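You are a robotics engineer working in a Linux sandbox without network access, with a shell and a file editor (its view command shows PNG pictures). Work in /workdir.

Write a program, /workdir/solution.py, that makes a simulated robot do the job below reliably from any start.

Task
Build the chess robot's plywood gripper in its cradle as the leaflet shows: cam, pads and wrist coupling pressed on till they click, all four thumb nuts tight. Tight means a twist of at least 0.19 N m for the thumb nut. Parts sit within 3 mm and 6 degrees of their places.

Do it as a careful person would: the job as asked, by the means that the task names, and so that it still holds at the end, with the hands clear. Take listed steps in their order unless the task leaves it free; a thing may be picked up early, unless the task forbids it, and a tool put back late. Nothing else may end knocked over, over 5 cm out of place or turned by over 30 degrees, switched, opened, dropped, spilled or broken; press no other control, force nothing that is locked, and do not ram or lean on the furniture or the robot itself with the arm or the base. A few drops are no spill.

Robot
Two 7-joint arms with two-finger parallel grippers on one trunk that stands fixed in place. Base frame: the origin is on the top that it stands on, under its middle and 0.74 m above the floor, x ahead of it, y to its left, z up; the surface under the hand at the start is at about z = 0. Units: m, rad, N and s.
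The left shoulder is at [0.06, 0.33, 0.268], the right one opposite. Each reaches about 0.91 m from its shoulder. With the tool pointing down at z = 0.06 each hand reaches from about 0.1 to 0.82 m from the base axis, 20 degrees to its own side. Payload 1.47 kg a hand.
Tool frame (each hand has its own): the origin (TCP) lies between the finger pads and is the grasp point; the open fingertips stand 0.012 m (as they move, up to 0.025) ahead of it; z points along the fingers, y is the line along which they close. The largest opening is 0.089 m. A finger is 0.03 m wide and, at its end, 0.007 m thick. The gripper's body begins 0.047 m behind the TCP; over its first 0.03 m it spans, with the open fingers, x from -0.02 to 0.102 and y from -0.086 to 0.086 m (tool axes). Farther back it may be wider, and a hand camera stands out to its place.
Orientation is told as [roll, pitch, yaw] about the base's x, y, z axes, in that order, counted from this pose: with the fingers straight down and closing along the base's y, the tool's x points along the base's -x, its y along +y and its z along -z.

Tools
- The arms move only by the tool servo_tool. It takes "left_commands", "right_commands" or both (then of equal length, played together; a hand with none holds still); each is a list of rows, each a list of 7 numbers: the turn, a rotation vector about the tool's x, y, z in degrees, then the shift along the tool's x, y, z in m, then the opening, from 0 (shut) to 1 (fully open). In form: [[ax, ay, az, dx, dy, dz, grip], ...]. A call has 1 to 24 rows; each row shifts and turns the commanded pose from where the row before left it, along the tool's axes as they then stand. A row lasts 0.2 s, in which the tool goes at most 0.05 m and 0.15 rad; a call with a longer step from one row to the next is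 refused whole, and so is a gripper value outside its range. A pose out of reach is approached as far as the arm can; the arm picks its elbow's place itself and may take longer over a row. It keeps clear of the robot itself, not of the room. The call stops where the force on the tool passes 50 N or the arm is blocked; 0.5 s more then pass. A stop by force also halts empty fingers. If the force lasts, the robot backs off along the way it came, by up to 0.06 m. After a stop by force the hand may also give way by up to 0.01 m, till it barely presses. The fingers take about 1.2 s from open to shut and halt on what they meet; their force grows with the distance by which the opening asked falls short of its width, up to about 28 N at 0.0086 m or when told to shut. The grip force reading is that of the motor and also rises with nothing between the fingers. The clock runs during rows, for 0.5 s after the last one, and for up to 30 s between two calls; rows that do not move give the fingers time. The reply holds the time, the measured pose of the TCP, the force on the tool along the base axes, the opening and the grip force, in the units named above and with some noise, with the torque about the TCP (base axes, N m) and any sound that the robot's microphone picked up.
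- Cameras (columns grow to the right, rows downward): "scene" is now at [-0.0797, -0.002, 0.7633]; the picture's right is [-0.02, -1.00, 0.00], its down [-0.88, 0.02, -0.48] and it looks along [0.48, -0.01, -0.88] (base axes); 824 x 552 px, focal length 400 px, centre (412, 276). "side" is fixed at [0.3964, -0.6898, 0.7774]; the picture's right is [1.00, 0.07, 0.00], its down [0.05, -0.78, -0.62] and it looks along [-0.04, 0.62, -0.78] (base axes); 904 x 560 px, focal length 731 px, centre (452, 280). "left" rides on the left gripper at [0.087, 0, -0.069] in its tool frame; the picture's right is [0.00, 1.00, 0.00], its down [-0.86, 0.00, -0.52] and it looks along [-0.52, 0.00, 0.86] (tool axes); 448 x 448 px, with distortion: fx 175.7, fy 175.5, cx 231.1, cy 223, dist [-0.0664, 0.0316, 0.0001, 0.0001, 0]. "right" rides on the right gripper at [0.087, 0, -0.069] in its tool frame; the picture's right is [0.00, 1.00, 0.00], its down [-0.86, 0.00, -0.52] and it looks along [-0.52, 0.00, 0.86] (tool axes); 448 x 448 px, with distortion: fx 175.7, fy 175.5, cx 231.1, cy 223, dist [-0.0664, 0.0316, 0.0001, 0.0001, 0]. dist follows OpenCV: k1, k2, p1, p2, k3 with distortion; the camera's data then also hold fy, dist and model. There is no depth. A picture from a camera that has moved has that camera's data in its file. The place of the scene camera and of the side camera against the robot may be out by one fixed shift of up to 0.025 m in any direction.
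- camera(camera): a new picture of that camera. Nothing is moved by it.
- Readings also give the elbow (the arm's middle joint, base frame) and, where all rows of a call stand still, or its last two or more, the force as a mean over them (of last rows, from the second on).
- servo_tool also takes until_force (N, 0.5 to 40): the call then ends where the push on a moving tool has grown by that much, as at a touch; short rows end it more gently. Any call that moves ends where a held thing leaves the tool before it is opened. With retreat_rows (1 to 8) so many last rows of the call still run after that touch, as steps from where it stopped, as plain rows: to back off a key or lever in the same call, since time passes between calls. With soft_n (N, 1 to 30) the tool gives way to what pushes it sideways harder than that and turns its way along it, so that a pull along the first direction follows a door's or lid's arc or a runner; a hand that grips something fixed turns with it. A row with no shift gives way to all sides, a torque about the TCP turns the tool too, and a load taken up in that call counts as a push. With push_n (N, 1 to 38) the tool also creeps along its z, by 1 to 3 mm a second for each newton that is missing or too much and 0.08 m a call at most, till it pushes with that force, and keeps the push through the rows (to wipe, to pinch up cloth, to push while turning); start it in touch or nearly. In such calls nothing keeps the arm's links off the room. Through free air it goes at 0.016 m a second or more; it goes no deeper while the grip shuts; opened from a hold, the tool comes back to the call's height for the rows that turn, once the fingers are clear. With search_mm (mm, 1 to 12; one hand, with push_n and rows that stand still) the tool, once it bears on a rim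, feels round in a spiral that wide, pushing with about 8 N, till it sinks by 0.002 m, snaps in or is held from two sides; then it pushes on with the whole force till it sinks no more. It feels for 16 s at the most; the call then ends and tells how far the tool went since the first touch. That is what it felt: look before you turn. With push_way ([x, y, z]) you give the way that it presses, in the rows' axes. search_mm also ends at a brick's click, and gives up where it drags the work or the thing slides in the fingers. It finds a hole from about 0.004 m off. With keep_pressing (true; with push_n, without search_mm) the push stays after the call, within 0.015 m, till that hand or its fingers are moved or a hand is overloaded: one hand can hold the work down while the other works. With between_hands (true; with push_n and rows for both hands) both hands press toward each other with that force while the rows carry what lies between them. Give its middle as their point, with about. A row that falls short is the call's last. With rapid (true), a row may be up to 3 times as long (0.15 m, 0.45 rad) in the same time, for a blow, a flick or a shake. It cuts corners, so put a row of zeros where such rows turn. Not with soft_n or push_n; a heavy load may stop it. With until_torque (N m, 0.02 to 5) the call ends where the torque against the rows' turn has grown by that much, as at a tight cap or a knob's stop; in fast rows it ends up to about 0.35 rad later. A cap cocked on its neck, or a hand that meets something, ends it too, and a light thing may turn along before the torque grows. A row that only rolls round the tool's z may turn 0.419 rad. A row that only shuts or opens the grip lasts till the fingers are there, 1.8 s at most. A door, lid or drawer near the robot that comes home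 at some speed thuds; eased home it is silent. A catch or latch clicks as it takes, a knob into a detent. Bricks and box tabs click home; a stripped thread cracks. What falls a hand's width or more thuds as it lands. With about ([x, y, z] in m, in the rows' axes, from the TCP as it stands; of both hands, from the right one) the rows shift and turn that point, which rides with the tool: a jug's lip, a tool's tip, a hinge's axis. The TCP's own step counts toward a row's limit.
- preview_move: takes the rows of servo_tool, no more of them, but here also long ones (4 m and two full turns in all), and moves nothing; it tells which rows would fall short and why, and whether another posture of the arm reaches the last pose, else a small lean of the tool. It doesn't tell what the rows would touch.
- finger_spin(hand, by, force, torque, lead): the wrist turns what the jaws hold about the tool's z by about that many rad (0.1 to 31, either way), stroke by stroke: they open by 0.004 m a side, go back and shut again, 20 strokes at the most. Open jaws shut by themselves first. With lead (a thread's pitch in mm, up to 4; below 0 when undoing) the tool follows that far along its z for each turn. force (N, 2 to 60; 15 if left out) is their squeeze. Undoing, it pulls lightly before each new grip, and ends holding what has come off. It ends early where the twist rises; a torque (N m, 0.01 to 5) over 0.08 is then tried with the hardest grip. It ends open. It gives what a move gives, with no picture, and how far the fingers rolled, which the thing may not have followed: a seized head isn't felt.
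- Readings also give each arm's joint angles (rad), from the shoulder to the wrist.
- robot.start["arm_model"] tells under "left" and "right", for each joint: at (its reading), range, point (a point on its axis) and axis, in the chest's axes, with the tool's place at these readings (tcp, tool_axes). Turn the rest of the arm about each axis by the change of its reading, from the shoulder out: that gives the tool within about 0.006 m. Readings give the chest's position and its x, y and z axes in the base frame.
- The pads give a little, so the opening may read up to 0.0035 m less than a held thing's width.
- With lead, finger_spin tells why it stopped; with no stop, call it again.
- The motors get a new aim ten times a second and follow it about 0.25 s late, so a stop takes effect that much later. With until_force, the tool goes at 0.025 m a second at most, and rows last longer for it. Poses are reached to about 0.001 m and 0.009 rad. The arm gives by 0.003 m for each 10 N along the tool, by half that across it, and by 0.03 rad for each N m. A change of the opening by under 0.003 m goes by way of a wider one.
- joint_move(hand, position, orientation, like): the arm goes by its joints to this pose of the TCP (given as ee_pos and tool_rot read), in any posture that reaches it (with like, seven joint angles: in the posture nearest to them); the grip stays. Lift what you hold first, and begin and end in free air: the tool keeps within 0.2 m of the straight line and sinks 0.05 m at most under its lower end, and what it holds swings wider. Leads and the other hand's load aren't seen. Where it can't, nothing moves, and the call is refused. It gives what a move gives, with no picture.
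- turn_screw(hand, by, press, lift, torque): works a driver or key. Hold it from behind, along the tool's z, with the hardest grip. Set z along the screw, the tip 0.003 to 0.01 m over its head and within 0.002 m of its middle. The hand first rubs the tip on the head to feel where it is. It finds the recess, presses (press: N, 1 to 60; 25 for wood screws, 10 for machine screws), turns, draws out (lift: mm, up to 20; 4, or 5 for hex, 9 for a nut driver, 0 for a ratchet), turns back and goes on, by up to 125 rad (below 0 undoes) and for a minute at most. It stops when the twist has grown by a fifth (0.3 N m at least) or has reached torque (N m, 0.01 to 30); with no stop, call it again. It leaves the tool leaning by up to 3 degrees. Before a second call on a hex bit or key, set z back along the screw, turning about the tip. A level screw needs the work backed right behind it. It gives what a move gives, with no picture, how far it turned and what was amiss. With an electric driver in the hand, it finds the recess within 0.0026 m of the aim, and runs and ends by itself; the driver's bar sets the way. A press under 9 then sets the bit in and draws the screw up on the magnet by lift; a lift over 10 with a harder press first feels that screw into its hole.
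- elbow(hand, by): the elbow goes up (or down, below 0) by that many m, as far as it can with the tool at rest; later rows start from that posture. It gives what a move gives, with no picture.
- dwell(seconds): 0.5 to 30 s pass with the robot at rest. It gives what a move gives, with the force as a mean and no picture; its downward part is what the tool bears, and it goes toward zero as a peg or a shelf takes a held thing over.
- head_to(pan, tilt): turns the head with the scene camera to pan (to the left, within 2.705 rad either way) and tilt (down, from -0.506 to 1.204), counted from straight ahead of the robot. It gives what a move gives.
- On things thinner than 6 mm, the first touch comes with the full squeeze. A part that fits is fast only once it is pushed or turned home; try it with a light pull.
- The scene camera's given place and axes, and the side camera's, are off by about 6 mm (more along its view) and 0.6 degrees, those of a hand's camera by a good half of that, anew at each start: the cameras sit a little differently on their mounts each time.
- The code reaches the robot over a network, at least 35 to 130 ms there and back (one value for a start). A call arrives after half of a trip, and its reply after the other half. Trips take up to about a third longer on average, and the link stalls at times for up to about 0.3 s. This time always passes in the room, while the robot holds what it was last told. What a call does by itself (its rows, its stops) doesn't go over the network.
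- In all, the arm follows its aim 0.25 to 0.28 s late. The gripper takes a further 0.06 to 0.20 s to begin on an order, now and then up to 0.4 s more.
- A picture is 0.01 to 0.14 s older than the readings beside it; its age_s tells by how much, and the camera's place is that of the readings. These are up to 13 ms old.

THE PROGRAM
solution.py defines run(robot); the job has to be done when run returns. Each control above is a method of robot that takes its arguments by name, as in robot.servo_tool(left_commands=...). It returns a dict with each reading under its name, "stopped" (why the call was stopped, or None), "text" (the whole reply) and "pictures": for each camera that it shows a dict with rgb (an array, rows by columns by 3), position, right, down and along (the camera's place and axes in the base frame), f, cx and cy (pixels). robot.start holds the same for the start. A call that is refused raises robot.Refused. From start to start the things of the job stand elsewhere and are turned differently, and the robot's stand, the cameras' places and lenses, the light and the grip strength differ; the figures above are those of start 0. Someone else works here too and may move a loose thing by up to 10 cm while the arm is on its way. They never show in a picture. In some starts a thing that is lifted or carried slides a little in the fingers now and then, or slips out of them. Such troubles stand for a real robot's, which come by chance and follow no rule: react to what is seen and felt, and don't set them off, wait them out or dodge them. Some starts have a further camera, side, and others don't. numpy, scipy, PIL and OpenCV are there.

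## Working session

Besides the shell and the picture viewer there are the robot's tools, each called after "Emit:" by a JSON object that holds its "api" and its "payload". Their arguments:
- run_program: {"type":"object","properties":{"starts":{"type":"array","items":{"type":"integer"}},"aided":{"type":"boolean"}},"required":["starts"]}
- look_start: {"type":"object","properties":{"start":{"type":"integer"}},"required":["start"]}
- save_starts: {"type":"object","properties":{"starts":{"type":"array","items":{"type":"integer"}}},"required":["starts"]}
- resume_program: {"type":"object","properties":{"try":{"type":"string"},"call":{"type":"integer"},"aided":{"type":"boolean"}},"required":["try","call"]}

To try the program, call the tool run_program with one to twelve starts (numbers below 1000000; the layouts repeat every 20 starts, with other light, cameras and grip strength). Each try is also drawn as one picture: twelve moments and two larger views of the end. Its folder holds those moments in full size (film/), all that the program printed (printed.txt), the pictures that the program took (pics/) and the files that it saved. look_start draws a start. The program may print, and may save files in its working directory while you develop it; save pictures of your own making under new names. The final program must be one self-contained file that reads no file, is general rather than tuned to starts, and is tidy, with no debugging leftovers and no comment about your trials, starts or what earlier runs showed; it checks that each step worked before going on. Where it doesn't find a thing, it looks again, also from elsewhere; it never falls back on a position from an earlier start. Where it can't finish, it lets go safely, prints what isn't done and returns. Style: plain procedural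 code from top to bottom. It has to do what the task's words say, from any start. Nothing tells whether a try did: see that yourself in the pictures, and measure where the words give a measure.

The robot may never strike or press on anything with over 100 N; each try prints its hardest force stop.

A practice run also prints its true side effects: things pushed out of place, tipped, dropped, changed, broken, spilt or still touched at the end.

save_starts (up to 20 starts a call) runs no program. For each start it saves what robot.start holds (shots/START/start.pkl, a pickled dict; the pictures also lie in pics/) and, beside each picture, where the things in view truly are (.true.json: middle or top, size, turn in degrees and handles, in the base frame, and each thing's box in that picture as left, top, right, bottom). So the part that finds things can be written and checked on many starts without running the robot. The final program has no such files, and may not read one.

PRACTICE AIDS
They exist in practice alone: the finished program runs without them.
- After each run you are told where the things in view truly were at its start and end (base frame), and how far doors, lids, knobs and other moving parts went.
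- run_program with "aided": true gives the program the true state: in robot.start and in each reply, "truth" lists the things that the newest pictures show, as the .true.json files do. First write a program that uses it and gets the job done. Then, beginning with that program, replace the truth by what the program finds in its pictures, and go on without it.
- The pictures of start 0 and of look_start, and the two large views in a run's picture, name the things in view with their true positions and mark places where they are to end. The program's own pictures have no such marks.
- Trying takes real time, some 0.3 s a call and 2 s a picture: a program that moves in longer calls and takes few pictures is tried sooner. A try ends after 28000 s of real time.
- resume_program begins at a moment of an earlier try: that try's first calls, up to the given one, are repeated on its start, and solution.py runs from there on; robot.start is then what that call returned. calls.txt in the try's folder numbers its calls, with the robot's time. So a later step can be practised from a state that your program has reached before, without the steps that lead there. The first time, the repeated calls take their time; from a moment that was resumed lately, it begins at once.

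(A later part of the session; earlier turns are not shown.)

```bash
cd /workdir/dev; cat p6*.py; cat x_util.py
```

```text
# ---------------------------------------------------------------- free space and travel

TRAVEL_HEIGHT = 0.2
TABLE = make_shape([box(-300, 900, -900, 900, -90, 0)], step=0.3)
WALLS = make_shape([box(-900, 600, 570, 900, -90, 1200), box(330, 600, -900, 900, -90, 1200)], step=0.3)
TRAYS = make_shape([box(-215, 215, -700, -416, -14, 15), box(-210, 210, -700, -460, 15, 35)], step=0.01)
TRAY_RIM = make_shape([box(-212, 212, -423, -418, -14, 14)] + [box(x - 9, x + 9, -700, -418, -14, 14) for x in (-203, 3, 203)], step=0.01)
LEAFLET = make_shape([prism([(-3, 0), (131, 285), (200, 285), (200, 0)], -223, 223)], step=0.02)
PEGS = make_shape([disc(3, 0, 9, (-85, -120 - 58 * number)) for number in range(4)]
                  + [disc(3, 0, 6, at) for at in itertools.product((-27, 63), (-130, -220))])
LETTERING = make_shape([box(-191, -177, 236, 343, -1, 0)], step=0.01)
TRUNK = make_shape([box(-150, 112, -45, 45, 0, 70)] + [solid for y in (330, -330) for solid in (
    disc(68, 0, 190, (60, y)), oval(78, 122, 190, 350, (60, y)))], step=0.03)


def obstacles(without=None, ground=True):
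    """Shapes and poses of all that stands about but one thing, with or without table and mat."""
    fixed = [entry for name, entry in ROOM["fixed"].items() if ground or name not in ("table", "mat")]
    return fixed + ROOM["felt"] + [(SHAPES[thing["kind"]], thing["pose"]) for thing in THINGS if thing is not without]


def is_clear(shape, pose, margin, without=None):
    return all(gap_between(shape, pose, *obstacle) >= margin for obstacle in obstacles(without))


def arm_room(hand, joints):
    """How far elbow and forearm keep off walls, leaflet and table, beyond what they need."""
    _, points, axes = forward(hand, joints)
    links = np.array([points[3] + 0.11 * axes[3], points[3] - 0.11 * axes[3], points[4]])
    gaps = [depth_outside(shape["solids"], apply(inverse(pose), links)).min()
            for shape, pose in (ROOM["fixed"]["walls"], ROOM["fixed"]["leaflet"])]
    return min(min(gaps) - 0.085, links[:, 2].min() - 0.14)


def line_between(start, end):
    count = int(np.linalg.norm(end[:3, 3] - start[:3, 3]) / 0.06) + 1
    vector = turn_of(start[:3, :3].T @ end[:3, :3])
    return [frame(start[:3, 3] + share * (end[:3, 3] - start[:3, 3]), start[:3, :3] @ turn(share * vector))
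            for share in np.arange(1, count + 1) / count]


def out_of_reach(hand, tool):
    """Notes a pose that a hand does not get to, so that it is not tried again."""
    ROOM["barred"].append((hand, tool))
    return Trouble(f"the {hand} hand does not get there")


def posture(hand, poses):
    """Joint angles at the first pose from which the arm passes through the others with room, or None."""
    for (other, tool), pose in itertools.product(ROOM["barred"], poses):
        if other == hand and gap(tool, pose) < 0.02 and np.abs(tool - pose).max() < 0.5:
            return None
    line = [poses[0]] + [pose for pair in zip(poses, poses[1:]) for pose in line_between(*pair)]
    for swivel in (0, 0.3, -0.3, 0.6, -0.6, 0.9, -0.9):
        chain = [None]
        for pose in line:
            chain.append(solve_joints(hand, pose, swivel, chain[-1]))
            if chain[-1] is None or arm_room(hand, chain[-1]) < 0:
                break
        else:
            return chain[1]
    return None


def station_over(tool):
    """A pose at travel height, well off the arms' columns, from which the tool is reached in a line."""
    station = raised(tool, max(0, TRAVEL_HEIGHT - tool[2, 3]))
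    for hand in HANDS:
        outward = (station[:3, 3] - shoulder(hand)) * [1, 1, 0]
        station = shifted(station, unit(outward) * max(0, 0.25 - np.linalg.norm(outward)))
    return station


def path_room(hand, corners):
    """The least room of arm and hand along straight joint moves, beyond what they need."""
    moving, least = [(hand_at(reading(hand, "opening")), frame())], 1.0
    if ARM["held"] and ARM["held"]["hand"] == hand:
        moving.append((SHAPES[ARM["held"]["thing"]["kind"]], ARM["held"]["in tool"]))
    for start, end in zip(corners, corners[1:]):
        for share in np.linspace(0, 1, int(np.abs(end - start).max() / 0.25) + 3)[1:-1]:
            joints = start + share * (end - start)
            tool = forward(hand, joints)[0]
            gaps = [gap_between(shape, tool @ offset, *ROOM["fixed"][name])
                    for shape, offset in moving for name in ("walls", "leaflet", "trunk")]
            least = min(least, arm_room(hand, joints), min(gaps) - 0.01, tool[2, 3] - TRAVEL_HEIGHT + 0.035)
    return least


def joint_line(hand, goal, target):
    """Goes to the goal's joint angles in pieces so short that the arm keeps to the straight joint path."""
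    start = reading(hand, "joint angles")
    upright = min(start[3], goal[3]) < 1.6 and min(start[1], goal[1]) < -0.7
    count = int(np.abs(goal - start)[:6].max() / (0.35 if upright else 1.0)) + 1
    for piece in range(1, count + 1):
        joints = start + (goal - start) * piece / count
        move_joints(hand, target if piece == count and target is not None else forward(hand, joints)[0], joints)


def travel(hand, goal, target=None):
    """Takes the arm to these joint angles: directly, over the middle, or with the elbow first swung inward."""
    middle = frame([0.34, SIDE[hand] * 0.16, 0.33], tool_axes(-SIDE[hand] * 2.5))
    hub = max((solve_joints(hand, middle, swivel) for swivel in (0, 0.3, 0.6)),
              key=lambda joints: min(arm_room(hand, joints), 0))
    here = reading(hand, "joint angles")
    routes = [[goal], [np.r_[hub[:6], (here[6] + goal[6]) / 2], goal],
              [np.r_[hub[:6], here[6]], np.r_[hub[:6], goal[6]], goal]]
    if path_room(hand, [here, goal]) < 0:
        routes += [[here + [-0.6, 0, 0.6, 0, 0, 0, 0], *route] for route in routes if arm_room(hand, here) < 0]
        routes.sort(key=lambda route: -min(path_room(hand, [here, *route]), 0))
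    for route in routes:
        try:
            for joints in route:
                joint_line(hand, joints, target if joints is goal else None)
            return True
        except ARM["robot"].Refused:
            continue
    return False


def rise(hand):
    """Lifts the tool to travel height."""
    for _ in range(3):
        station = station_over(tool_pose(hand))
        if gap(station, tool_pose(hand)) < 5 * MM or move(hand, station):
            return
        check_hold()
    raise Trouble(f"the {hand} hand is stuck")


def stow(hand):
    """Raises an arm over its own column, out of the other's way."""
    if hand in ARM["at work"]:
        postures = [np.array([outward, -0.9, 0, 1.4, 0, 1.5, 0]) for outward in (0, -0.15, -0.3)]
        goal = max(postures, key=lambda joints: min(arm_room(hand, joints), 0))
        rise(hand)
        for _ in range(2):
            if np.abs(reading(hand, "joint angles") - goal).max() > 0.2 and not travel(hand, goal):
                raise Trouble(f"the {hand} arm does not get out of the way")
        ARM["at work"].remove(hand)


def go_to(hand, tool, then=(), opening=None):
    """Brings the tool to a pose from above, in a posture that also suits the poses that follow."""
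    station = station_over(tool)
    joints = posture(hand, [station, tool, *then])
    if joints is None:
        raise Trouble(f"the {hand} arm does not reach")
    stow(HANDS[1 - HANDS.index(hand)])
    ARM["at work"].add(hand)
    rise(hand)
    if opening is not None and abs(opening - ARM["grip"][hand] * WIDEST) > MM:
        set_opening(hand, opening)
    if travel(hand, joints, station) and not np.allclose(station, tool):
        move(hand, tool, 0.025, rest=1, within=3.5 * MM)
    check_hold()
    if gap(tool_pose(hand), tool) > 6 * MM:
        raise out_of_reach(hand, tool)


def can_go(hand, tool, opening, margin=0.01, then=()):
    shape = hand_at(opening)
    poses = [station_over(tool), tool]
    return posture(hand, [*poses, *then]) is not None and all(is_clear(shape, pose, margin) for pose in poses)


def viewpoint(target, distance, yaw, lean, row):
    """The tool pose that shows the target in the middle column of the picture, at this row."""
    axes = tool_axes(yaw, lean)
    angle = np.radians(31.15) - np.arctan((223 - row) / 175.5)
    return frame(target - axes @ (CAMERA + distance * np.array([-np.sin(angle), 0, np.cos(angle)])), axes)


def views_from(hand, tools):
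    """Pictures from these poses, each drawn toward the middle as far as need be."""
    views = []
    for tool in tools:
        inward = np.array([0.38, 0, 0.25]) - tool[:3, 3]
        for nearer in (shifted(tool, inward * share) for share in (0, 0.06, 0.12, 0.2, 0.3)):
            if can_go(hand, nearer, WIDEST):
                try:
                    go_to(hand, nearer, opening=WIDEST)
                except Trouble as trouble:
                    print(f"Looking from elsewhere, as {trouble}.")
                    continue
                views.append(take_view(hand))
                break
    return views


def place_room(base):
    """Sets the zones to keep off about the base plate's pose."""
    ROOM["base"] = base
    THINGS[:] = [{"kind": "plate", "pose": base, "seat": base, "step": 0, "sure": 1.0}]
    ROOM["fixed"].update(table=(TABLE, frame()), mat=(MAT, base), cradle=(CRADLE, base), trays=(TRAYS, base),
                         pegs=(PEGS, base), trunk=(TRUNK, frame()), walls=(WALLS, base))


def place_leaflet(foot):
    ROOM["fixed"]["leaflet"] = (LEAFLET, foot @ frame(axes=turn([np.pi / 2, 0, 0])))


def survey_views(hand, shift=0.0):
    """Pictures of this hand's half of the table, from both sides."""
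    side, base = SIDE[hand], ROOM["base"]
    spots = [(30, 110, 90), (30, 240, 90), (30, 370, 90), (-120, 370, 90), (-140, 240, 90), (-150, 110, 90),
             (-120, 190, 10), (-100, 330, 35), (20, 360, 180), (-130, 120, 180), (-150, 90, -90), (-110, 330, -90),
             (30, 330, -90)]
    return views_from(hand, [frame(apply(base, [x * MM + shift, (side * y + 15) * MM + shift, 0.165]),
                                   tool_axes(np.radians(side * yaw), 0.1)) for x, y, yaw in spots])


def calibration_views(hand):
    target = apply(ROOM["base"], [-0.01, 0, 0.026])
    return views_from(hand, [viewpoint(target, 0.22, np.radians(SIDE[hand] * yaw), np.radians(lean), row)
                             for yaw, lean, row in ((10, -10, 120), (270, -25, 170), (180, 5, 110), (90, -35, 150))])


def find_mat():
    """Looks down from high up, keeping well off the wall, till the mat with the cradle is found."""
    ROOM["fixed"].update(trunk=(TRUNK, frame()), walls=(WALLS, frame([0.4, -0.09, 0])))
    place_leaflet(frame([0.5, 0, 0]))
    views = []
    for x, height in ((0.38, 0.33), (0.32, 0.4), (0.44, 0.4)):
        views += views_from("right", [frame([x, y, height], tool_axes(-0.3)) for y in (-0.14, 0.1)])
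        base = find_base(views)
        if base is not None:
            return base
    raise Trouble("the mat with the cradle is not to be seen")


import pickle
np.set_printoptions(precision=4,suppress=True,linewidth=200)
LAST={'n':0}
def begin(robot):
    if 'arm_model' not in robot.start: print('no arm model');robot.start['arm_model']=pickle.load(open('/workdir/shots/0/start.pkl','rb'))['arm_model']
    ARM['robot']=robot;note(robot.start)
    for h in HANDS: ARM['grip'][h]=float(np.clip(reading(h,'opening')/0.0885,0,1))
def take_view(hand):
    time.sleep(0.3)
    r=ARM['robot'].camera(camera=hand)
    LAST['r']=r;LAST['n']+=1
    r['state']={k:v for k,v in ARM['reading'].items() if k not in('pictures','truth')}
    pickle.dump(r,open('v%03d.pkl'%LAST['n'],'wb'))
    v=make_view(hand,r['pictures'][hand],tool_pose(hand),float(reading(hand,'opening')));v['n']=LAST['n']
    return v
def extra():
    t=ARM['reading']['text'].split('\n')
    return [l.replace('; the commanded pose is now the measured one','') for l in t if not l.startswith(('left_','right_','chest','head pan','clock','stops so','left joints','right joints'))]
def st(h,tag=''):
    print(tag,'t',ARM['reading']['clock'],'F',reading(h,'contact_force'),'M',reading(h,'moment'),'op',reading(h,'opening'),'gf',reading(h,'grip_force'),extra())
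def pp(T): return np.r_[T[:3,3]*1000,np.degrees(turn_of(T[:3,:3]))].round(1)
_joint_line=joint_line
def joint_line(hand,goal,target):
    try: _joint_line(hand,goal,target)
    except ARM['robot'].Refused as e: LOG('REFUSED',hand,goal,e);raise
    d=np.abs(reading(hand,'joint angles')-goal).max()
    if d>0.4: LOG('LIKE MISSED',hand,goal,reading(hand,'joint angles'))
_LOGF=open('log.txt','a',buffering=1)
def LOG(*a): print('%6.1f %4.0f'%(ARM['reading']['clock'],time.process_time()),*a,file=_LOGF)
def DEBUG(*a): pass
_print=print
def print(*a,**k):
    _print(*a,**k)
    if 'file' not in k: LOG('PRINT',*a)
def truths(word):
    T=LAST['r'].get('truth') or []
    return [(t['name'],np.round(np.array(t['centre'])*1000,1).tolist(),t.get('yaw'),t.get('tilt')) for t in T if word.split()[-1] in t['name']]
def nut_yaw(hand):
    p=tool_pose(hand)[:2,3]
    return [(round(t['centre'][2]*1000),t['yaw']) for t in ARM['reading'].get('truth') or [] if 'nut' in t['name'] and np.linalg.norm(t['centre'][:2]-p)<0.01]
_note=note
def note(reply):
    LAST['calls']=LAST.get('calls',0)+1
    _note(reply)
    if reply.get('stopped') and 'as much as was asked' not in reply['stopped'] or 'heard' in reply['text'] or 'out of reach' in reply['text']: LOG('  !',extra())
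    return reply
def dump_state(tag):
    pickle.dump(dict(THINGS=THINGS,ROOM={k:v for k,v in ROOM.items()},MOUNT=MOUNT,ARM={k:v for k,v in ARM.items() if k not in('robot','reading')},start=ARM['robot'].start if 'arm_model' in ARM['robot'].start else None,n=LAST['n']),open('state_%s.pk'%tag,'wb'))
_work_on=work_on
def work_on(step,mishaps):
    LAST['round']=LAST.get('round',0)+1
    LOG('==== step',step,STEPS[step][0],'round',LAST['round'],'calls',LAST['calls']+LAST['n']-1)
    dump_state('%03d'%LAST['round'])
    _work_on(step,mishaps)
_run=run
def run(robot):
    try: _run(robot)
    except BaseException:
        import traceback;LOG(traceback.format_exc());_print('CRASH',traceback.format_exc()[-300:])
    import resource;LOG('END',resource.getrusage(resource.RUSAGE_SELF).ru_maxrss//1024)
_get_bearings=get_bearings
def get_bearings():
    _get_bearings();LOG('base',pp(ROOM['base']),'truth',truths('plate'),{k:missing(k) for k in SHAPES if missing(k)})
_assemble=assemble
def assemble():
    import os
    _assemble()
_w2=work_on
def work_on(step,mishaps):
    import os
    if os.path.exists('/workdir/dev/STOP') or os.stat('log.txt').st_mtime>float(open('/workdir/dev/DEADLINE').read()): raise SystemError('dev stop')
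    _w2(step,mishaps)
import os
START=int(os.getcwd().rpartition('start')[2]) if 'start' in os.getcwd() else 0
DROPS={118:[1,4,6,8,15,17],119:[2,5,9,13,16,20],104:[3,7,10,14,18,-20]}.get(START,[])
_set_on=set_on
def set_on(step,seat):
    held=ARM['held'];hand=held['hand'];rng=np.random.default_rng(START+step)
    if step in DROPS or -step in DROPS:
        own=-step in DROPS;DROPS.remove(-step if own else step)
        tool=raised(seat,(STEPS[step][3]+7)*MM)@inverse(held['in tool'])
        if own:
            go_to(hand,tool);look_at_hold();move_exactly(hand,raised(seat,(STEPS[step][3]+2.5)*MM)@inverse(held['in tool']))
        else:
            p=apply(ROOM['base'],[rng.uniform(-0.07,0.05),rng.uniform(-0.05,0.05),0]);p[2]=0.2
            go_to(hand,frame(p,tool[:3,:3]))
        LOG('DROP',held['thing']['kind'],own,pp(held_pose()))
        set_opening(hand,held['width']+10*MM);held['lost']=True;take_view(hand);LOG('LANDED',truths(held['thing']['kind']))
        check_hold()
    _set_on(step,seat)
```

```bash
cd /workdir/dev; cat p7*.py
```

```text
# ---------------------------------------------------------------- finding the parts

VOXEL = 3 * MM
FLAT = np.array([3 * MM, 3 * MM, 0.1 * MM, 1e-5, 1e-5, 0.1])  # how freely a fit may shift and turn a pose
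FREE = np.array([3 * MM, 3 * MM, 2 * MM, 0.2, 0.2, 0.2])
ON_SIDE, ON_END, OVER = turn([np.pi / 2, 0, 0]), turn([0, np.pi / 2, 0]), turn([np.pi, 0, 0])
RESTS = {  # the ways in which each kind can lie on a flat surface, besides upright
    "servo": [ON_SIDE, ON_SIDE.T, ON_END, ON_END.T], "bush": [ON_SIDE], "collar": [ON_SIDE], "pad": [ON_SIDE],
    "spacer": [ON_SIDE], "nut": [ON_SIDE, OVER], "coupling": [ON_SIDE],
}
PALE = ("white", "grey")
FAMILIES = {("orange",): ["coupling"], ("red",): ["pad"], ("blue",): ["servo"], ("brass",): ["bush"],
            ("wood",): ["cover", "left finger", "right finger", "bush"], PALE: ["cam", "spacer", "nut", "collar", "servo"]}
TINTS = {kind: colours for colours, kinds in FAMILIES.items() for kind in kinds}
TINTS.update(servo=("blue", *PALE), nut=("grey",), collar=("grey",), bush=("brass", "wood"), plate=("wood",))
CLICKING = ("cam", "pad", "coupling")
REVERSIBLE = ("cam", "collar", "pad", "spacer", "coupling")
ROUND = ("bush", "collar", "pad", "spacer", "nut", "coupling")
LABEL = grid((0.002, -0.004, 0.025), (0.014, 0.004, 0.025), 0.004)
COUNT = {"bush": 2, "collar": 2, "pad": 2, "spacer": 4, "nut": 4}


@functools.cache
def inner_points(kind):
    """Points spread through a part, and the number of voxels that it fills."""
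    corners = SHAPES[kind]["corners"]
    points = np.random.default_rng(0).uniform(corners.min(0), corners.max(0), (4000, 3))
    points = points[depth_outside(SHAPES[kind]["solids"], points) < 0]
    return points, len(points) / 4000 * np.prod(np.ptp(corners, axis=0) / VOXEL)


def top_points(kind, pose):
    """Points of a part's upper surface, away from its rims and holes."""
    shape, points = SHAPES[kind], inner_points(kind)[0]
    points = points[(depth_outside(shape["solids"], points) < -1.2 * MM) & (depth_outside(shape["marks"], points) > MM)]
    points = points + 1.5 * MM * pose[2, :3]
    return apply(pose, points[depth_outside(shape["solids"], points + MM * pose[2, :3]) > 0][:100])


def placed(points, axes, positions):
    return points @ np.swapaxes(axes, -1, -2) + positions[..., None, :]


def resting(kind, axes, positions):
    """The positions raised or lowered till the part touches mat or table."""
    rim = SHAPES[kind]["point"][~SHAPES[kind]["outline_only"]]
    rim = placed(rim[::len(rim) // 140 * 2 + 1], axes, positions)
    return positions + UP * (floor_height(rim) - rim[..., 2]).max(-1)[..., None]


def middle_of(thing):
    return apply(thing["pose"], SHAPES[thing["kind"]]["middle"])


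def is_upright(thing):
    return tilt_of(thing["pose"]) < np.radians(3)


def best_filling(kind, rest, seed, volume, corner, upright=None):
    """The pose that best fills the volume about the seed, and its worth; given an upright guess, a leaning pose."""
    random = np.random.default_rng(0)
    shape, points, size_in_voxels = SHAPES[kind], inner_points(kind)[0][:130], inner_points(kind)[1]
    count = 1500 if "finger" in kind or upright is not None else 400
    axes = Rotation.from_rotvec(np.outer(random.uniform(-np.pi, np.pi, count), UP)).as_matrix() @ rest
    positions = seed - placed(points[random.integers(len(points), size=(count, 1))], axes, np.zeros(3))[:, 0]
    if upright is not None:
        axes[::2], positions[::2] = upright[:3, :3], upright[:3, 3]
        middles = positions + axes @ shape["middle"]
        axes = axes @ Rotation.from_rotvec(random.normal(0, [0.6, 0.2 if "finger" in kind else 0.6, 0], (count, 3))).as_matrix()
        positions = middles - axes @ shape["middle"]
    for size in (8, 6, 4, 3, 2, 1.5, 1, 0):
        positions = resting(kind, axes, positions)
        cells = np.rint((placed(points, axes, positions) - corner) / VOXEL).astype(int)
        worth = size_in_voxels * volume.take(np.ravel_multi_index(cells.T, volume.shape, mode="clip")).mean(0)
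        parents = np.repeat(np.argsort(-worth)[:20], 12)
        noise = random.normal(0, size * MM / 2, (len(parents), 6)) * (np.arange(len(parents)) % 12 > 0)[:, None]
        middles = (positions + axes @ shape["middle"])[parents] + noise[:, :3]
        turns = noise[:, 3:] / shape["radius"] * (UP if upright is None else 1)
        axes = Rotation.from_rotvec(turns).as_matrix() @ axes[parents]
        positions = middles - axes @ shape["middle"]
    return frame(positions[0], axes[0]), worth.max()


def best_views(views, point, count=7):
    """The nearest views that show the point."""
    showing = [view for view in views if clear_pixels(view, project(view, point))]
    return sorted(showing, key=lambda view: np.linalg.norm(view["told"][:3, 3] - point))[:count]


def blockers_near(point, without=None):
    near = [(SHAPES[t["kind"]]["solids"], t["pose"]) for t in THINGS
            if t is not without and np.linalg.norm(middle_of(t) - point) < SHAPES[t["kind"]]["radius"] + 0.1]
    return [(CRADLE["solids"], ROOM["base"]), *near]


def turned_over(kind, pose):
    return pose @ frame(SHAPES[kind]["middle"], OVER) @ frame(-SHAPES[kind]["middle"])


def head_toward(thing, way):
    """Takes that end of a part with like ends for its top which points more this way."""
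    if thing["kind"] in REVERSIBLE and thing["pose"][:3, 2] @ way < 0:
        thing["pose"] = turned_over(thing["kind"], thing["pose"])


def look_alikes(kind, pose, leaning, views):
    """Poses that fill much the same space; the servo's are told apart by its label."""
    if kind == "servo":
        turns = [turn([roll * np.pi / 2, 0, 0]) @ spin(yaw) for roll in range(4 if leaning else 1) for yaw in (0, np.pi)]
        poses = [pose @ frame([0, 0, 12 * MM], axes) @ frame([0, 0, -12 * MM]) for axes in turns]
        return [max(poses, key=lambda alike: np.mean([share_of(colours, views, apply(alike, LABEL))
                                                      for colours in (PALE, ["white"])]))]
    if kind in ("nut", "bush") and (leaning or abs(pose[2, 2]) < 0.5):
        return [pose, turned_over(kind, pose)]
    return [turned_over(kind, pose) if kind in REVERSIBLE and pose[2, 2] < 0 else pose]


def levelled(kind, pose):
    """A nearly upright pose set square on its floor."""
    floors = floor_height(apply(pose, SHAPES[kind]["corners"]))
    axes = ROOM["base"][:3, :3] if kind in ROUND else aligning(pose[:3, 2], UP) @ pose[:3, :3]
    position = apply(pose, SHAPES[kind]["middle"]) - axes @ SHAPES[kind]["middle"]
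    return frame([*position[:2], floors[np.argmin(np.abs(floors - pose[2, 3]))]], axes)


def certainty(kind, pose, views, blockers):
    """How well edges and colour bear a pose out.  A spacer mirrors the ground, so lying it shows mainly by colour."""
    edges = agreement(SHAPES[kind], pose, views, blockers)
    top = top_points(kind, pose)
    tint = share_of(TINTS[kind], views, top).mean() / max(0.4, share_of(COLOURS, views, top).mean())
    floating = abs(resting(kind, pose[:3, :3], pose[:3, 3])[2] - pose[2, 3])
    if kind == "spacer" and tilt_of(pose) > 0.5:
        edges, tint = edges + 0.2, 1.8 * tint - 0.85
    inside = apply(pose, inner_points(kind)[0][:60])
    if np.mean(over_trays(inside)) > 0.7:
        return 0.0
    overlap = max(np.mean(depth_outside(solids, apply(inverse(other), inside)) < 0) for solids, other in blockers)
    return edges * np.clip((tint - 0.35) / 0.35, 0, 1) - 0.02 * max(0, floating / MM - 1.5) - overlap


def polished(thing, rivals, views, blockers):
    """The thing in the best pose that fits lead to from leaning poses near its own and its rivals'."""
    random, kind = np.random.default_rng(0), thing["kind"]
    middle = SHAPES[kind]["middle"]
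    for number in range(50):
        start = thing if number % 2 else rivals[number // 2 % len(rivals)]
        axes = start["pose"][:3, :3] @ turn(random.normal(0, [0.35, 0.1, 0.05] if "finger" in kind else 0.3, 3))
        position = resting(kind, axes, middle_of(start) - axes @ middle + random.normal(0, 1.5 * MM, 3))
        pose = random.choice(look_alikes(kind, frame(position, axes), True, views))
        pose = fit(SHAPES[kind], pose, views, FREE, (5, 4, 3, 2, 1.5, 1.5), blockers)
        sure = certainty(kind, pose, views, blockers)
        if sure > thing["sure"] + (0.01 if thing["leaning"] else 0.06):
            thing = {**thing, "pose": pose, "sure": sure, "leaning": True}
        if number > 14 and thing["sure"] > 0.48:
            break
    return thing


def identify(kinds, seed, views):
    """The part and pose that best explain the pictures about a seed, or None."""
    reach = 0.15 if TINTS[kinds[0]] == ("wood",) else 0.05
    corner = np.array([*(seed[:2] - reach), VOXEL / 2])
    shares = votes(best_views(views, seed, 10), grid(corner, [*(seed[:2] + reach), max(0.07, floor_height(seed) + 0.05)], VOXEL))
    views, blockers = best_views(views, seed), blockers_near(seed)
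    guesses = []
    for kind in kinds:
        volume = np.minimum(2 * sum(shares[COLOURS.index(colour)] for colour in TINTS[kind]) - shares.sum(0), 0.7)
        fillings = [best_filling(kind, rest, seed, volume, corner) for rest in [np.eye(3), *RESTS.get(kind, [])]]
        fillings.append(best_filling(kind, np.eye(3), seed, volume, corner, fillings[0][0]))
        for number, (pose, worth) in enumerate(fillings):
            leaning = number == len(fillings) - 1
            guesses += [(kind, alike, leaning, worth) for alike in look_alikes(kind, pose, leaning, views)]
    most = max(1.0, *(guess[3] for guess in guesses))
    guesses = [guess for guess in guesses if guess[3] > min(0.5 * most, 0.3 * inner_points(guess[0])[1])]
    if "spacer" in kinds and seed[2] - floor_height(seed) > 0.035:
        guesses.append(("spacer", frame([*seed[:2], floor_height(seed)]), False, most))
    found = []
    for kind, pose, leaning, worth in guesses:
        reaches = (9, 7, 4, 3, 2, 1.5) if kind == "cover" else (4, 3, 2, 1.5, 1.5)
        pose = fit(SHAPES[kind], pose, views, FREE if leaning else FLAT, reaches, blockers)
        sure = certainty(kind, pose, views, blockers)
        found.append((sure + 0.2 * worth / most - 0.05 * leaning, worth / inner_points(kind)[1],
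                      {"kind": kind, "pose": pose, "sure": sure, "leaning": leaning}))
    DEBUG(seed, found, most)
    _, filled, thing = max(found, key=lambda entry: entry[0], default=(0, 0, None))
    if filled > 0.25 and 0.1 < thing["sure"] < 0.56:
        thing = polished(thing, [rival for *_, rival in found if rival["kind"] == thing["kind"]], views, blockers)
    if thing and is_upright(thing):
        thing["pose"] = fit(SHAPES[thing["kind"]], levelled(thing["kind"], thing["pose"]), views, FLAT, (2, 1.5), blockers)
    return thing


def missing(kind, sure=0.0):
    return COUNT.get(kind, 1) - sum(thing["kind"] == kind and thing["sure"] >= sure for thing in THINGS)


def explain_thing(views, thing):
    explain(views, SHAPES[thing["kind"]], thing["pose"], [*TINTS[thing["kind"]], *PALE])


def is_taken(point):
    return any(depth_outside(shape["solids"], apply(inverse(pose), point)) < 2 * MM for shape, pose in obstacles())


def find_seeds(views, low, high, top):
    """For each family of colours, the spots over the table that most views show in it, the clearest first."""
    step = 4 * MM
    layer = grid([*low, 2 * MM], [*high, 2 * MM], step)[:, :, 0]
    levels = [layer + UP * step * level for level in range(round(top / step))]
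    shares = np.stack([votes(views, points) * (points[..., 2] > floor_height(points)) for points in levels], -1)
    seeds = {}
    for colours in FAMILIES:
        share = sum(shares[COLOURS.index(colour)] for colour in colours)
        strength = ndimage.gaussian_filter(share, 1.3 if colours == ("wood",) else 0.8)
        peaks = np.argwhere((strength > 0.33) & (strength == ndimage.maximum_filter(strength, 5)))
        seeds[colours] = layer[0, 0] + step * peaks[np.argsort(-strength[tuple(peaks.T)])]
    return seeds


def is_borne_out(thing, views):
    """False where a loose thing is in doubt, or where views near it do not show it."""
    middle = middle_of(thing)
    near = [view for view in best_views(views, middle) if np.linalg.norm(view["told"][:3, 3] - middle) < 0.24]
    return "step" in thing or thing["sure"] > 0 and (
        len(near) < 3 or certainty(thing["kind"], thing["pose"], near, blockers_near(middle, thing)) > 0.25)


def is_phantom(thing):
    """Whether a doubtful find lies where a close look for its like has already been in vain."""
    return thing["sure"] < 0.5 and any(kind == thing["kind"] and np.linalg.norm(middle_of(thing) - point) < 0.015
                                       for kind, point in ROOM["bare"])


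def off_the_mat(point):
    """The way from the mat to a point beside it, which is the way in which things topple from its edge."""
    local = apply(inverse(ROOM["base"]), point)
    return ROOM["base"][:3, :3] @ unit(local - np.clip(local, [-0.19, -0.37, -1], [0.09, 0.37, 1]))


def name_seeds(views, seeds, wanted, least, centre):
    """Adds the parts of the wanted kinds that the views show about the seeds with at least this certainty."""
    for colours in FAMILIES:
        for seed in seeds[colours][:60]:
            kinds = [kind for kind in FAMILIES[colours] if wanted(kind, seed)]
            if kinds and share_of(colours, views, seed) > 0.4:
                thing = identify(kinds, seed, views)
                if thing and thing["sure"] > least and not is_phantom(thing):
                    thing["close"] = centre is not None and np.linalg.norm(middle_of(thing)[:2] - centre[:2]) < 0.05
                    head_toward(thing, UP + off_the_mat(middle_of(thing)))
                    THINGS.append(thing)
                    LOG("found", thing["kind"], pp(thing["pose"]), "tilt", round(np.degrees(tilt_of(thing["pose"]))), round(thing["sure"], 2))
                    explain_thing(views, thing)


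def search_assembly(views, centre):
    """Looks for lost parts on and among the built ones."""
    sort_colours(views)
    explain(views, CRADLE, ROOM["base"], ["wood"])
    for thing in THINGS:
        explain(views, SHAPES[thing["kind"]], thing["pose"], TINTS[thing["kind"]])
    LOG("search assembly", [view.get("n") for view in views])
    low, high = ROOM["base"][:2, 3] + [[-0.14, -0.085], [0.09, 0.085]]
    name_seeds(views, find_seeds(views, low, high, 0.11), lambda kind, _: missing(kind) > 0, 0.4, centre)


def find_parts(views, centre=None):
    """Brings the known things up to date with the views, about one point or all over the table."""
    low, high = ROOM["base"][:2, 3] + [[-0.31, -0.424], [0.23, 0.48]]
    if centre is not None:
        low, high = np.maximum(low, centre[:2] - 0.13), np.minimum(high, centre[:2] + 0.13)
    sort_colours(views)
    map_relief()
    THINGS[:] = [thing for thing in THINGS if is_borne_out(thing, views)]
    explain(views, CRADLE, ROOM["base"], ["wood", *PALE])
    explain(views, TRAY_RIM, ROOM["base"], PALE)
    explain(views, LETTERING, ROOM["base"], PALE)
    explain(views, TRAYS, ROOM["base"], ["orange", "red", "brass", "blue", "wood"])
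    for name in ("leaflet", "trunk"):
        explain(views, *ROOM["fixed"][name], COLOURS[1:])
    for thing in THINGS:
        explain_thing(views, thing)
    name_seeds(views, find_seeds(views, low, high, 0.072),
               lambda kind, seed: missing(kind, 0.45 if kind == "servo" else 0.6) > 0 and not is_taken(seed), 0.3, centre)
    THINGS.sort(key=lambda thing: -thing["sure"])
    for number in reversed(range(len(THINGS))):
        if missing(THINGS[number]["kind"]) < 0:
            DEBUG(None, [THINGS[number]], 0)
            del THINGS[number]
    if centre is not None and gap_xy(frame(centre), ROOM["base"]) < 0.13 and any(missing(kind) > 0 for kind in SHAPES):
        search_assembly(views, centre)


def views_round(target, distance):
    """Pictures of a point from all sides, by the hand that gets more of them and from farther off if need be."""
    for distance in (distance, distance + 0.05, distance + 0.1):
        tools = [viewpoint(target, distance, np.radians(yaw), np.radians(lean), row)
                 for yaw, lean, row in ((0, -12, 200), (75, -12, 200), (145, 0, 130), (215, -12, 200), (290, -12, 200))]
        counts = {hand: sum(can_go(hand, tool, WIDEST) for tool in tools) for hand in hands_in_turn()}
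        if max(counts.values()) >= 2:
            break
    return views_from(max(counts, key=counts.get), tools)


def look_round(thing):
    """Finds a loose thing anew in close views from all sides of where it was last known to be."""
    map_relief()
    middle = middle_of(thing)
    target = np.clip(middle, [0.1, -0.6, 0.02], [0.7, 0.6, max(0.03, floor_height(middle) + 0.01)])
    lost_before = missing(thing["kind"])
    THINGS[:] = [other for other in THINGS if other is not thing]
    views = views_round(target, 0.19)
    LOG("look round", thing["kind"], target, [view.get("n") for view in views])
    find_parts(views, target)
    alike = [other for other in THINGS if other["kind"] == thing["kind"] and "step" not in other]
    same = min(alike, key=lambda other: gap_xy(frame(middle_of(other)), frame(middle)), default=None)
    if same and gap_xy(frame(middle_of(same)), frame(middle)) < 0.04:
        toppled = (middle_of(same) - thing["pose"][:3, 3]) * [1, 1, 0] / 0.05
        head_toward(same, thing["pose"][:3, 2] + toppled + (0 if thing["kind"] in CLICKING else 2 * UP))
    elif not thing["close"]:
        ROOM["bare"].append((thing["kind"], middle))
    if missing(thing["kind"]) > lost_before:
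        search_table(0.0)


def search_table(shift):
    find_parts([view for hand in hands_in_turn() for view in survey_views(hand, shift)])


def refit(thing, views, spread, offsets=(np.eye(4),)):
    """Fits a known thing again from its pose and from these offsets to it; tells how well the best fit agrees."""
    shape, blockers = SHAPES[thing["kind"]], blockers_near(middle_of(thing), thing)
    poses = [fit(shape, thing["pose"] @ offset, views, spread, blockers=blockers) for offset in offsets]
    scores = [agreement(shape, pose, views, blockers) for pose in poses]
    LOG("refit", thing["kind"], pp(inverse(thing["pose"]) @ poses[np.argmax(scores)]), round(agreement(shape, thing["pose"], views, blockers), 2), round(max(scores), 2), [view.get("n") for view in views[:1]])
    thing["pose"] = poses[np.argmax(scores)]
    return max(scores)
```

```bash
cd /workdir/dev; cat p8*.py
```

```text
# ---------------------------------------------------------------- gripping, and standing parts upright

ALONG, ACROSS = np.eye(3)[:2]
ANY_WAY = range(0, 360, 15)
FITTING = {  # the grip with which an upright part is fitted: x and height of the fingertips, width (mm), yaws (degrees)
    "servo": (-8, 11, 20, (0, 180)), "cam": (0, 2, 28, (0, 180)), "bush": (0, 16, 20, ANY_WAY),
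    "left finger": (0, 2, 34, (0, 180, 18, 162, -18, -162)), "right finger": (0, 2, 34, (0, 180, 18, 162, -18, -162)),
    "collar": (0, 2, 20, ANY_WAY), "pad": (0, 3, 18, ANY_WAY), "spacer": (0, 39.5, 14, ANY_WAY),
    "cover": (0, 9, 14, ANY_WAY), "nut": (0, 3, 26, ANY_WAY), "coupling": (0, 3, 36, ANY_WAY),
}
ALIKE_AFTER = {"servo": 360, "left finger": 360, "right finger": 360, "cam": 180, "cover": 90}  # degrees
FINGER_HOLDS = [((0, 0, z), ACROSS, 34) for z in (6, 9)] + [((x, 0, 8), axis, width) for x in (-33, 33)
                                                            for axis, width in ((ACROSS, 14), (UP, 12))]
HOLDS = {  # where else the pads can close: point (mm), axis (None for any that crosses the bore), width (mm)
    "servo": [((0, 0, 13), ACROSS, 20), ((0, 0, 13), ALONG, 40), ((8, 0, 12), UP, 24)],
    "cam": [((0, 0, 7), ACROSS, 28), ((0, 0, 7), ALONG, 44)] + [((x, y, 6), UP, 12) for x, y in polygon(1, 8) * [17, 9]],
    "bush": [((0, 0, z), None, 20) for z in (10, 19)],
    "left finger": FINGER_HOLDS, "right finger": FINGER_HOLDS,
    "collar": [((0, 0, z), None, 20) for z in (3, 6)] + [((x, y, 4.5), UP, 9) for x, y in polygon(9.3, 8)],
    "pad": [((0, 0, z), None, 18) for z in (4, 10)] + [((x, y, 7), UP, 14) for x, y in polygon(7, 8)],
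    "spacer": [((0, 0, z), None, 14) for z in (11, 24, 38)],
    "cover": [((0, 0, 17), None, 14)],
    "nut": [((0, 0, z), None, 26) for z in (4.7, 8, 11)] + [((x, y, 6.5), UP, 13) for x, y in polygon(4, 4)],
    "coupling": [((0, 0, z), None, 36) for z in (6, 12)],
}
SETTLES = {"spacer": (0, 0), "bush": (10, 2), "pad": (15, 3), "servo": (20, 3)}  # tilt (degrees) and drop (mm) they bear
SPARES = ((16 * MM, 3.5 * MM), (10 * MM, 2.5 * MM), (7 * MM, 1.2 * MM))  # spare opening, and room round the hand
WORK_ZONE = make_shape([box(-130, 75, -75, 75, 0, 80)], step=0.01)
LEANS = (-32, -24, -16, 0, 16, 32, 40, 48)
APPROACH = 0.047
NUDGES = ((40 * MM, MM), (18 * MM, 5 * MM))  # a push's length, and how far the part may have to dodge on its way


def clearance(tool, opening, without):
    """The hand's least gap to anything but one thing; the fingertips may come 2 mm nearer from above."""
    shape, pose = hand_at(opening), raised(tool, 2 * MM)
    return min(gap_between(shape, pose, *obstacle) for obstacle in obstacles(without))


def hidden_share(thing, pose, tool):
    """How much of a part at this pose other things hide from the hand's camera."""
    points, eye = apply(pose, SHAPES[thing["kind"]]["point"][::5]), apply(tool, CAMERA)
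    return np.mean(np.any([hidden(solids, apply(inverse(other), points), apply(inverse(other), eye))
                           for solids, other in blockers_near(pose[:3, 3], thing)], axis=0))


def over(tool):
    """The pose from which the open fingers slide down on both sides of a part."""
    return shifted(tool, APPROACH * unit(UP - tool[:3, 1] * tool[2, 1]))


def reaches(hand, tool, opening):
    return can_go(hand, over(tool), opening, 2 * MM, [tool])


def first_way(tools):
    """The first hand that gets down to one of these poses, and that pose."""
    for hand, tool in itertools.product(hands_in_turn(), tools):
        if posture(hand, [station_over(tool), over(tool), tool]) is not None:
            return hand, tool
    raise Trouble("neither arm reaches")


def plan_fitting(thing, seat):
    """Hand, grip, spare opening and turned seat with which an upright part goes straight to its place, or None."""
    x, tip, width, yaws = FITTING[thing["kind"]]
    grips = {yaw: frame([x * MM, 0, tip * MM + tip_reach(width * MM)], tool_axes(np.radians(yaw))) for yaw in yaws}

    def best_yaws(pose, opening, margin):
        rooms = {yaw: clearance(pose @ grips[yaw], opening, thing) for yaw in yaws}
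        return sorted((yaw for yaw in yaws if rooms[yaw] > margin), key=lambda yaw: -min(rooms[yaw] / MM, 4)
                      + 4 * hidden_share(thing, pose, pose @ grips[yaw]) + 0.1 * (pose @ grips[yaw])[0, 0])

    @functools.cache
    def in_reach(hand, yaw, seated):
        return reaches(hand, (seat if seated else thing["pose"]) @ grips[yaw], (width + 10) * MM)

    ends = best_yaws(seat, (width + 6) * MM, MM)
    for spare, margin in SPARES:
        starts = best_yaws(thing["pose"], width * MM + spare, margin)
        for hand, end, start in itertools.product(hands_in_turn(), ends, starts):
            if (end - start) % ALIKE_AFTER.get(thing["kind"], 1) == 0 and in_reach(hand, start, False) and in_reach(hand, end, True):
                return hand, grips[start], spare, seat @ frame(axes=spin(np.radians(end - start)))
    return None


def toward(source, target, angle):
    """A unit vector turned toward another, by the angle at most."""
    vector = turn_of(aligning(source, target))
    return turn(unit(vector) * min(angle, np.linalg.norm(vector))) @ source


def closing_ways(pose, axis, width):
    """Pairs of an axis across the part and a direction near it along which the fingers may close."""
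    skews = (0, 0.3, 0.55) if width < 15 * MM else (0, 0.3)
    if axis is None:
        level = unit(np.cross(pose[:3, 2], UP + 1e-3 * pose[:3, 0]))
        ways = [(way, way) for way in (turn(pose[:3, 2] * np.radians(angle)) @ level for angle in range(0, 360, 15))]
    else:
        ways = [(way, toward(way, unit(way * [1, 1, 0]), angle))
                for way in (pose[:3, :3] @ axis, -pose[:3, :3] @ axis) for angle in skews]
    return [(way, closing) for way, closing in ways if abs(closing[2]) < 0.6]


def releases(kind, in_tool, opening, upward):
    """Ways to let a held part go so that it stands, or else gets halfway or stays as it lay: cost, upward, drop."""
    bore, options = in_tool[:3, 2], []
    tilt, drop = SETTLES.get(kind, (30, 5))
    ends = [(bore, 0)]
    if kind in REVERSIBLE and kind not in CLICKING:
        ends.append((-bore, 60 if ROOM["moves"] < 4 else 15))
    goals = [(end, left, detour) for end, detour in ends for left in np.radians([0, tilt / 2, tilt])]
    if bore @ upward < -0.5:
        goals += [(side * unit(np.cross(bore, ACROSS)), 0, 20) for side in (1, -1)]
    for goal, left, detour in [*goals, (upward, 0, 40)]:
        up = toward(goal, -UP, left)
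        fall = np.min(apply(in_tool, SHAPES[kind]["corners"]) @ up) - np.min(hand_at(opening)["corners"] @ up)
        fall = max(0, fall / MM + 1.5)
        if up[2] < -0.25 and fall <= drop:
            topple = np.linalg.norm(up - goal) * (2 + SHAPES[kind]["radius"] / (5 * MM))
            options.append((detour + topple + fall / 2 + (up[0] / 0.8) ** 4 + (up[1] / 0.4) ** 2, up, fall * MM))
    return options


def odd_grips(thing):
    """All grips with a way to let go, the soundest first: cost, tool pose, width, the part in the tool, upward, drop."""
    grips, pose = [], thing["pose"]
    depths = np.array([12, 9, 7, 5, 4, 3])
    for point, axis, width in HOLDS[thing["kind"]]:
        point, width = apply(pose, np.multiply(point, MM)), width * MM
        for (way, closing), lean in itertools.product(closing_ways(pose, axis, width), LEANS):
            down = unit(closing * closing[2] - UP)
            axes = np.stack([np.cross(closing, down), closing, down], 1) @ turn([0, np.radians(lean), 0])
            squared = frame(point, aligning(way, closing)) @ frame(-point) @ pose
            for x in (0, 2.5, -2.5, 6, -6, 9, -9, 11.5, -11.5):
                positions = point - (np.outer(depths * MM, -UP) + [x * MM, 0, tip_reach(width)]) @ axes.T
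                corners = placed(hand_at(width + 10 * MM)["corners"], axes, positions)
                for number in np.flatnonzero((corners[..., 2] - floor_height(corners)).min(1) > 0.8 * MM)[:1]:
                    tool = frame(positions[number], axes)
                    cost = (lean / 25) ** 2 + (x / 9) ** 2 + 12 / depths[number] + 3 * abs(closing[2]) + 20 * (1 - way @ closing)
                    options = releases(thing["kind"], inverse(tool) @ squared, width + 12 * MM, axes[2])
                    if options:
                        extra, up, drop = min(options, key=lambda option: option[0])
                        grips.append((cost + extra, tool, width, inverse(tool) @ squared, up, drop))
    return sorted(grips, key=lambda grip: grip[0])


def room_map(thing):
    """For the mat's points in steps of 4 mm, the distance to the next other thing, peg or rim."""
    points = grid((-0.2, -0.38, 0.004), (0.1, 0.38, 0.004), 4 * MM)[:, :, 0]
    rim = np.minimum(0.15 - np.abs(points[..., 0] + 0.05), 0.38 - np.abs(points[..., 1]))
    others = [(WORK_ZONE, ROOM["base"]), *obstacles(thing, False)]
    return np.min([rim, *(depth_outside(shape["solids"], apply(inverse(pose) @ ROOM["base"], points))
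                          for shape, pose in others)], axis=0)


def free_place(hand, thing, in_tool, width, up, drop, room):
    """A tool pose that puts a held part on a bare patch of the mat, or None."""
    shape, base, options = SHAPES[thing["kind"]], ROOM["base"], []
    spots = grid((-0.17, -0.34, 0), (0.07, 0.34, 0), 0.02).reshape(-1, 3)
    for yaw in np.radians(range(0, 360, 30)):
        turned = frame(axes=spin(yaw) @ aligning(up, UP))
        points = apply(turned @ in_tool, shape["corners"])
        shift = UP * drop - [*(points.min(0) + points.max(0))[:2] / 2, points[:, 2].min()]
        cells = np.rint(((points[::3] + shift + spots[:, None])[..., :2] + [0.2, 0.38]) / (4 * MM)).astype(int)
        gaps = room.take(np.ravel_multi_index(cells.T, room.shape, mode="clip")).min(0)
        costs = 0.12 * np.linalg.norm(spots - [-0.05, SIDE[hand] * 0.2, 0], axis=1) - np.minimum(gaps, 0.04)
        options += [(costs[number], base @ shifted(turned, spots[number] + shift))
                    for number in np.argsort(costs)[:12:2] if gaps[number] > 8 * MM]
    for _, tool in sorted(options, key=lambda option: option[0]):
        if clearance(raised(tool, 4 * MM), width + 12 * MM, thing) > 5 * MM and reaches(hand, tool, width + 12 * MM):
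            return tool
    return None


def plan_resettling(thing):
    """Hand, grip, width and spare opening to take a part as it lies, and how and where to set it down, or None."""
    room, hopeless = room_map(thing), set()
    options = [(grip[0] + 4 * number, *SPARES[number], *grip[1:]) for grip in odd_grips(thing) for number in range(3)]
    for _, spare, margin, tool, width, in_tool, up, drop in sorted(options, key=lambda option: option[0]):
        if (clearance(tool, width + spare, thing) > min(margin, 2.5 * MM) and is_clear(hand_at(width + spare), over(tool), 2 * MM)
                and gap_between(hand_at(width + spare), tool, SHAPES[thing["kind"]], thing["pose"]) > 1.5 * MM):
            for hand in hands_in_turn():
                likeness = (hand, *np.rint(tool[:3, 1:3] / 0.25).flat, *np.rint(up / 0.25))
                if likeness not in hopeless and reaches(hand, tool, width + spare):
                    place = free_place(hand, thing, in_tool, width, up, drop, room)
                    if place is not None:
                        return hand, inverse(thing["pose"]) @ tool, width, spare, in_tool, place, drop
                hopeless.add(likeness)
    return None


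def nudges(thing):
    """Strokes of the shut fingers that push a part toward open space, the best first: first pose and shift."""
    shape, middle, options = SHAPES[thing["kind"]], middle_of(thing), []
    points = apply(thing["pose"], shape["point"]) - middle * [1, 1, 0]
    heights = np.linspace(points[:, 2].min() + 4 * MM, points[:, 2].max() - 3 * MM, 4)
    for (length, squeeze), way in itertools.product(NUDGES, np.c_[polygon(1, 24), np.zeros(24)]):
        path = [shifted(thing["pose"], way * length * share + UP * 2 * MM) for share in (0.2, 0.5, 1)]
        if all(is_clear(shape, pose, -squeeze, thing) for pose in path):
            side = np.cross(UP, way)
            room = min(0.04, *(gap_between(shape, path[-1], *obstacle) for obstacle in obstacles(thing, False)))
            rear = np.min(points[np.abs(points @ side) < 0.02] @ way)
            for quarter, aside, height in itertools.product(range(4), (0, 5 * MM, -5 * MM), heights):
                spot = middle + way * (rear - (18, 10)[quarter % 2] * MM) + side * aside
                tool = frame([*spot[:2], height + tip_reach(0)], tool_axes(heading(way) + quarter * np.pi / 2))
                options.append((2 * length + room - 0.3 * (height + abs(aside)), tool, way * length))
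    return [option[1:] for option in sorted(options, key=lambda option: -option[0])]


def shows_colour(view, thing):
    """Whether one picture shows the part's colour where its top should be."""
    sort_colours([view])
    points = top_points(thing["kind"], thing["pose"])
    pixels = np.rint(project(view, points[in_sight(view, points, blockers_near(middle_of(thing), thing))])).astype(int)
    numbers = [COLOURS.index(colour) for colour in TINTS[thing["kind"]]]
    return len(pixels) < 4 or np.isin(view["colours"][pixels[:, 1], pixels[:, 0]], numbers).mean() > 0.3


def reach_down(hand, tool):
    """Slides the open fingers down to a pose; where they meet something, that place is kept off from then on."""
    nearly = shifted(tool, 0.3 * (tool_pose(hand) - tool)[:3, 3])
    unhindered = all(move(hand, goal, 4 * MM, within=2.5 * MM if goal is tool else 1, until_force=4)
                     for goal in (nearly, tool))
    if gap(tool_pose(hand), tool) > 3.5 * MM:
        if unhindered:
            raise out_of_reach(hand, tool)
        LOG("met", pp(inverse(tool) @ tool_pose(hand)), reading(hand, "contact_force"), extra())
        half, tip = reading(hand, "opening") / MM / 2 + 4, tip_reach(reading(hand, "opening")) / MM
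        ROOM["felt"].append((make_shape([box(-9, 9, y - 2, y + 2, tip, tip + 9) for y in (half, -half)]), tool_pose(hand)))
        raise Trouble("the fingers met something on their way down")


def pick(hand, thing, grip, width, spare):
    """Closes the fingers on a part, after a look that it still lies there."""
    seen = thing["pose"]
    go_to(hand, over(seen @ grip), [seen @ grip], width + spare)
    view = take_view(hand)
    thing["moved"] = True
    edges = refit(thing, [view], FLAT) if is_upright(thing) or "finger" in thing["kind"] else 1.0
    if edges < 0.25 or gap_xy(seen, thing["pose"]) > 3 * MM or not shows_colour(view, thing):
        raise Trouble(f"the {thing['kind']} is not where it was seen")
    reach_down(hand, thing["pose"] @ grip)
    opening = set_opening(hand, 0)
    LOG("closed", opening, width, pp(inverse(thing["pose"] @ grip) @ tool_pose(hand)))
    if abs(opening - width) > 6 * MM:
        set_opening(hand, width + spare)
        if opening < 3 * MM:
            ROOM["bare"].append((thing["kind"], middle_of(thing)))
        raise Trouble(f"the fingers missed the {thing['kind']}")
    in_tool = inverse(grip)
    in_tool[[0, 2], 3] = (inverse(tool_pose(hand)) @ thing["pose"])[[0, 2], 3]
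    ARM["held"] = {"hand": hand, "thing": thing, "width": opening, "in tool": in_tool, "lost": False,
                   "camera": inverse(view["tool"]) @ camera_pose(view)}


def lift(height=APPROACH):
    came_up = move_up(ARM["held"]["hand"], height)
    check_hold()
    if not came_up:
        raise Trouble(f"the {ARM['held']['thing']['kind']} does not come up")


def let_go(spare):
    ARM["held"]["thing"]["pose"] = held_pose()
    held, ARM["held"] = ARM["held"], None
    set_opening(held["hand"], held["width"] + spare)


def draw_back(hand):
    move(hand, over(tool_pose(hand)), rest=1)


def set_down(place, drop):
    """Lowers the held part on to the mat till it touches, and lets go."""
    hand = ARM["held"]["hand"]
    go_to(hand, raised(place, 0.03), [place])
    move(hand, raised(place, 0 if drop else -6 * MM), 3 * MM, until_force=3)
    LOG("set down", pp(inverse(place) @ tool_pose(hand)), extra())
    let_go(12 * MM)
    draw_back(hand)


def resettle(thing):
    """Takes a part that leans, lies or is hard to get at and stands it on a bare patch; False where no grip serves."""
    plan = plan_resettling(thing)
    if plan is None:
        return False
    hand, grip, width, spare, in_tool, place, drop = plan
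    LOG("resettle", thing["kind"], hand, "part", pp(thing["pose"]), "z", thing["pose"][:3, 2], "to", (place @ in_tool)[:3, 2], "tool", pp(thing["pose"] @ grip), "in tool", pp(in_tool), "place", pp(place), "drop", drop, spare)
    pick(hand, thing, grip, width, spare)
    ARM["held"]["in tool"] = in_tool
    ROOM["moves"] += 1
    lift()
    set_down(place, drop)
    return True


def nudge(thing):
    """Pushes a part that no grip can get at a little way; False where there is no room for that either."""
    for tool, stroke in nudges(thing):
        if all(is_clear(hand_at(0), shifted(tool, stroke * share), 1.2 * MM, thing) for share in (0, 0.5, 1)):
            for hand in hands_in_turn():
                if can_go(hand, over(tool), 0, 2 * MM, [tool, shifted(tool, stroke)]):
                    LOG("nudge", thing["kind"], hand, pp(thing["pose"]), pp(tool), stroke)
                    thing["moved"] = True
                    go_to(hand, over(tool), [tool], 0)
                    reach_down(hand, tool)
                    move(hand, shifted(tool, stroke), 3 * MM, until_force=4)
                    draw_back(hand)
                    return True
    return False


def free_hands():
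    """Sets down what a hand still holds, and lifts the hands off the work."""
    held = ARM["held"]
    if is_holding():
        lift(0.08)
        up = tool_pose(held["hand"])[2, :3]
        place = free_place(held["hand"], held["thing"], held["in tool"], held["width"], up, 0, room_map(held["thing"]))
        if place is None:
            raise Trouble(f"there is no room to set the {held['thing']['kind']} down")
        set_down(place, 0)
    elif held:
        held["thing"]["pose"], ARM["held"] = held_pose(), None
    for hand in ARM["at work"]:
        if tool_pose(hand)[2, 3] < 0.11:
            draw_back(hand)
```

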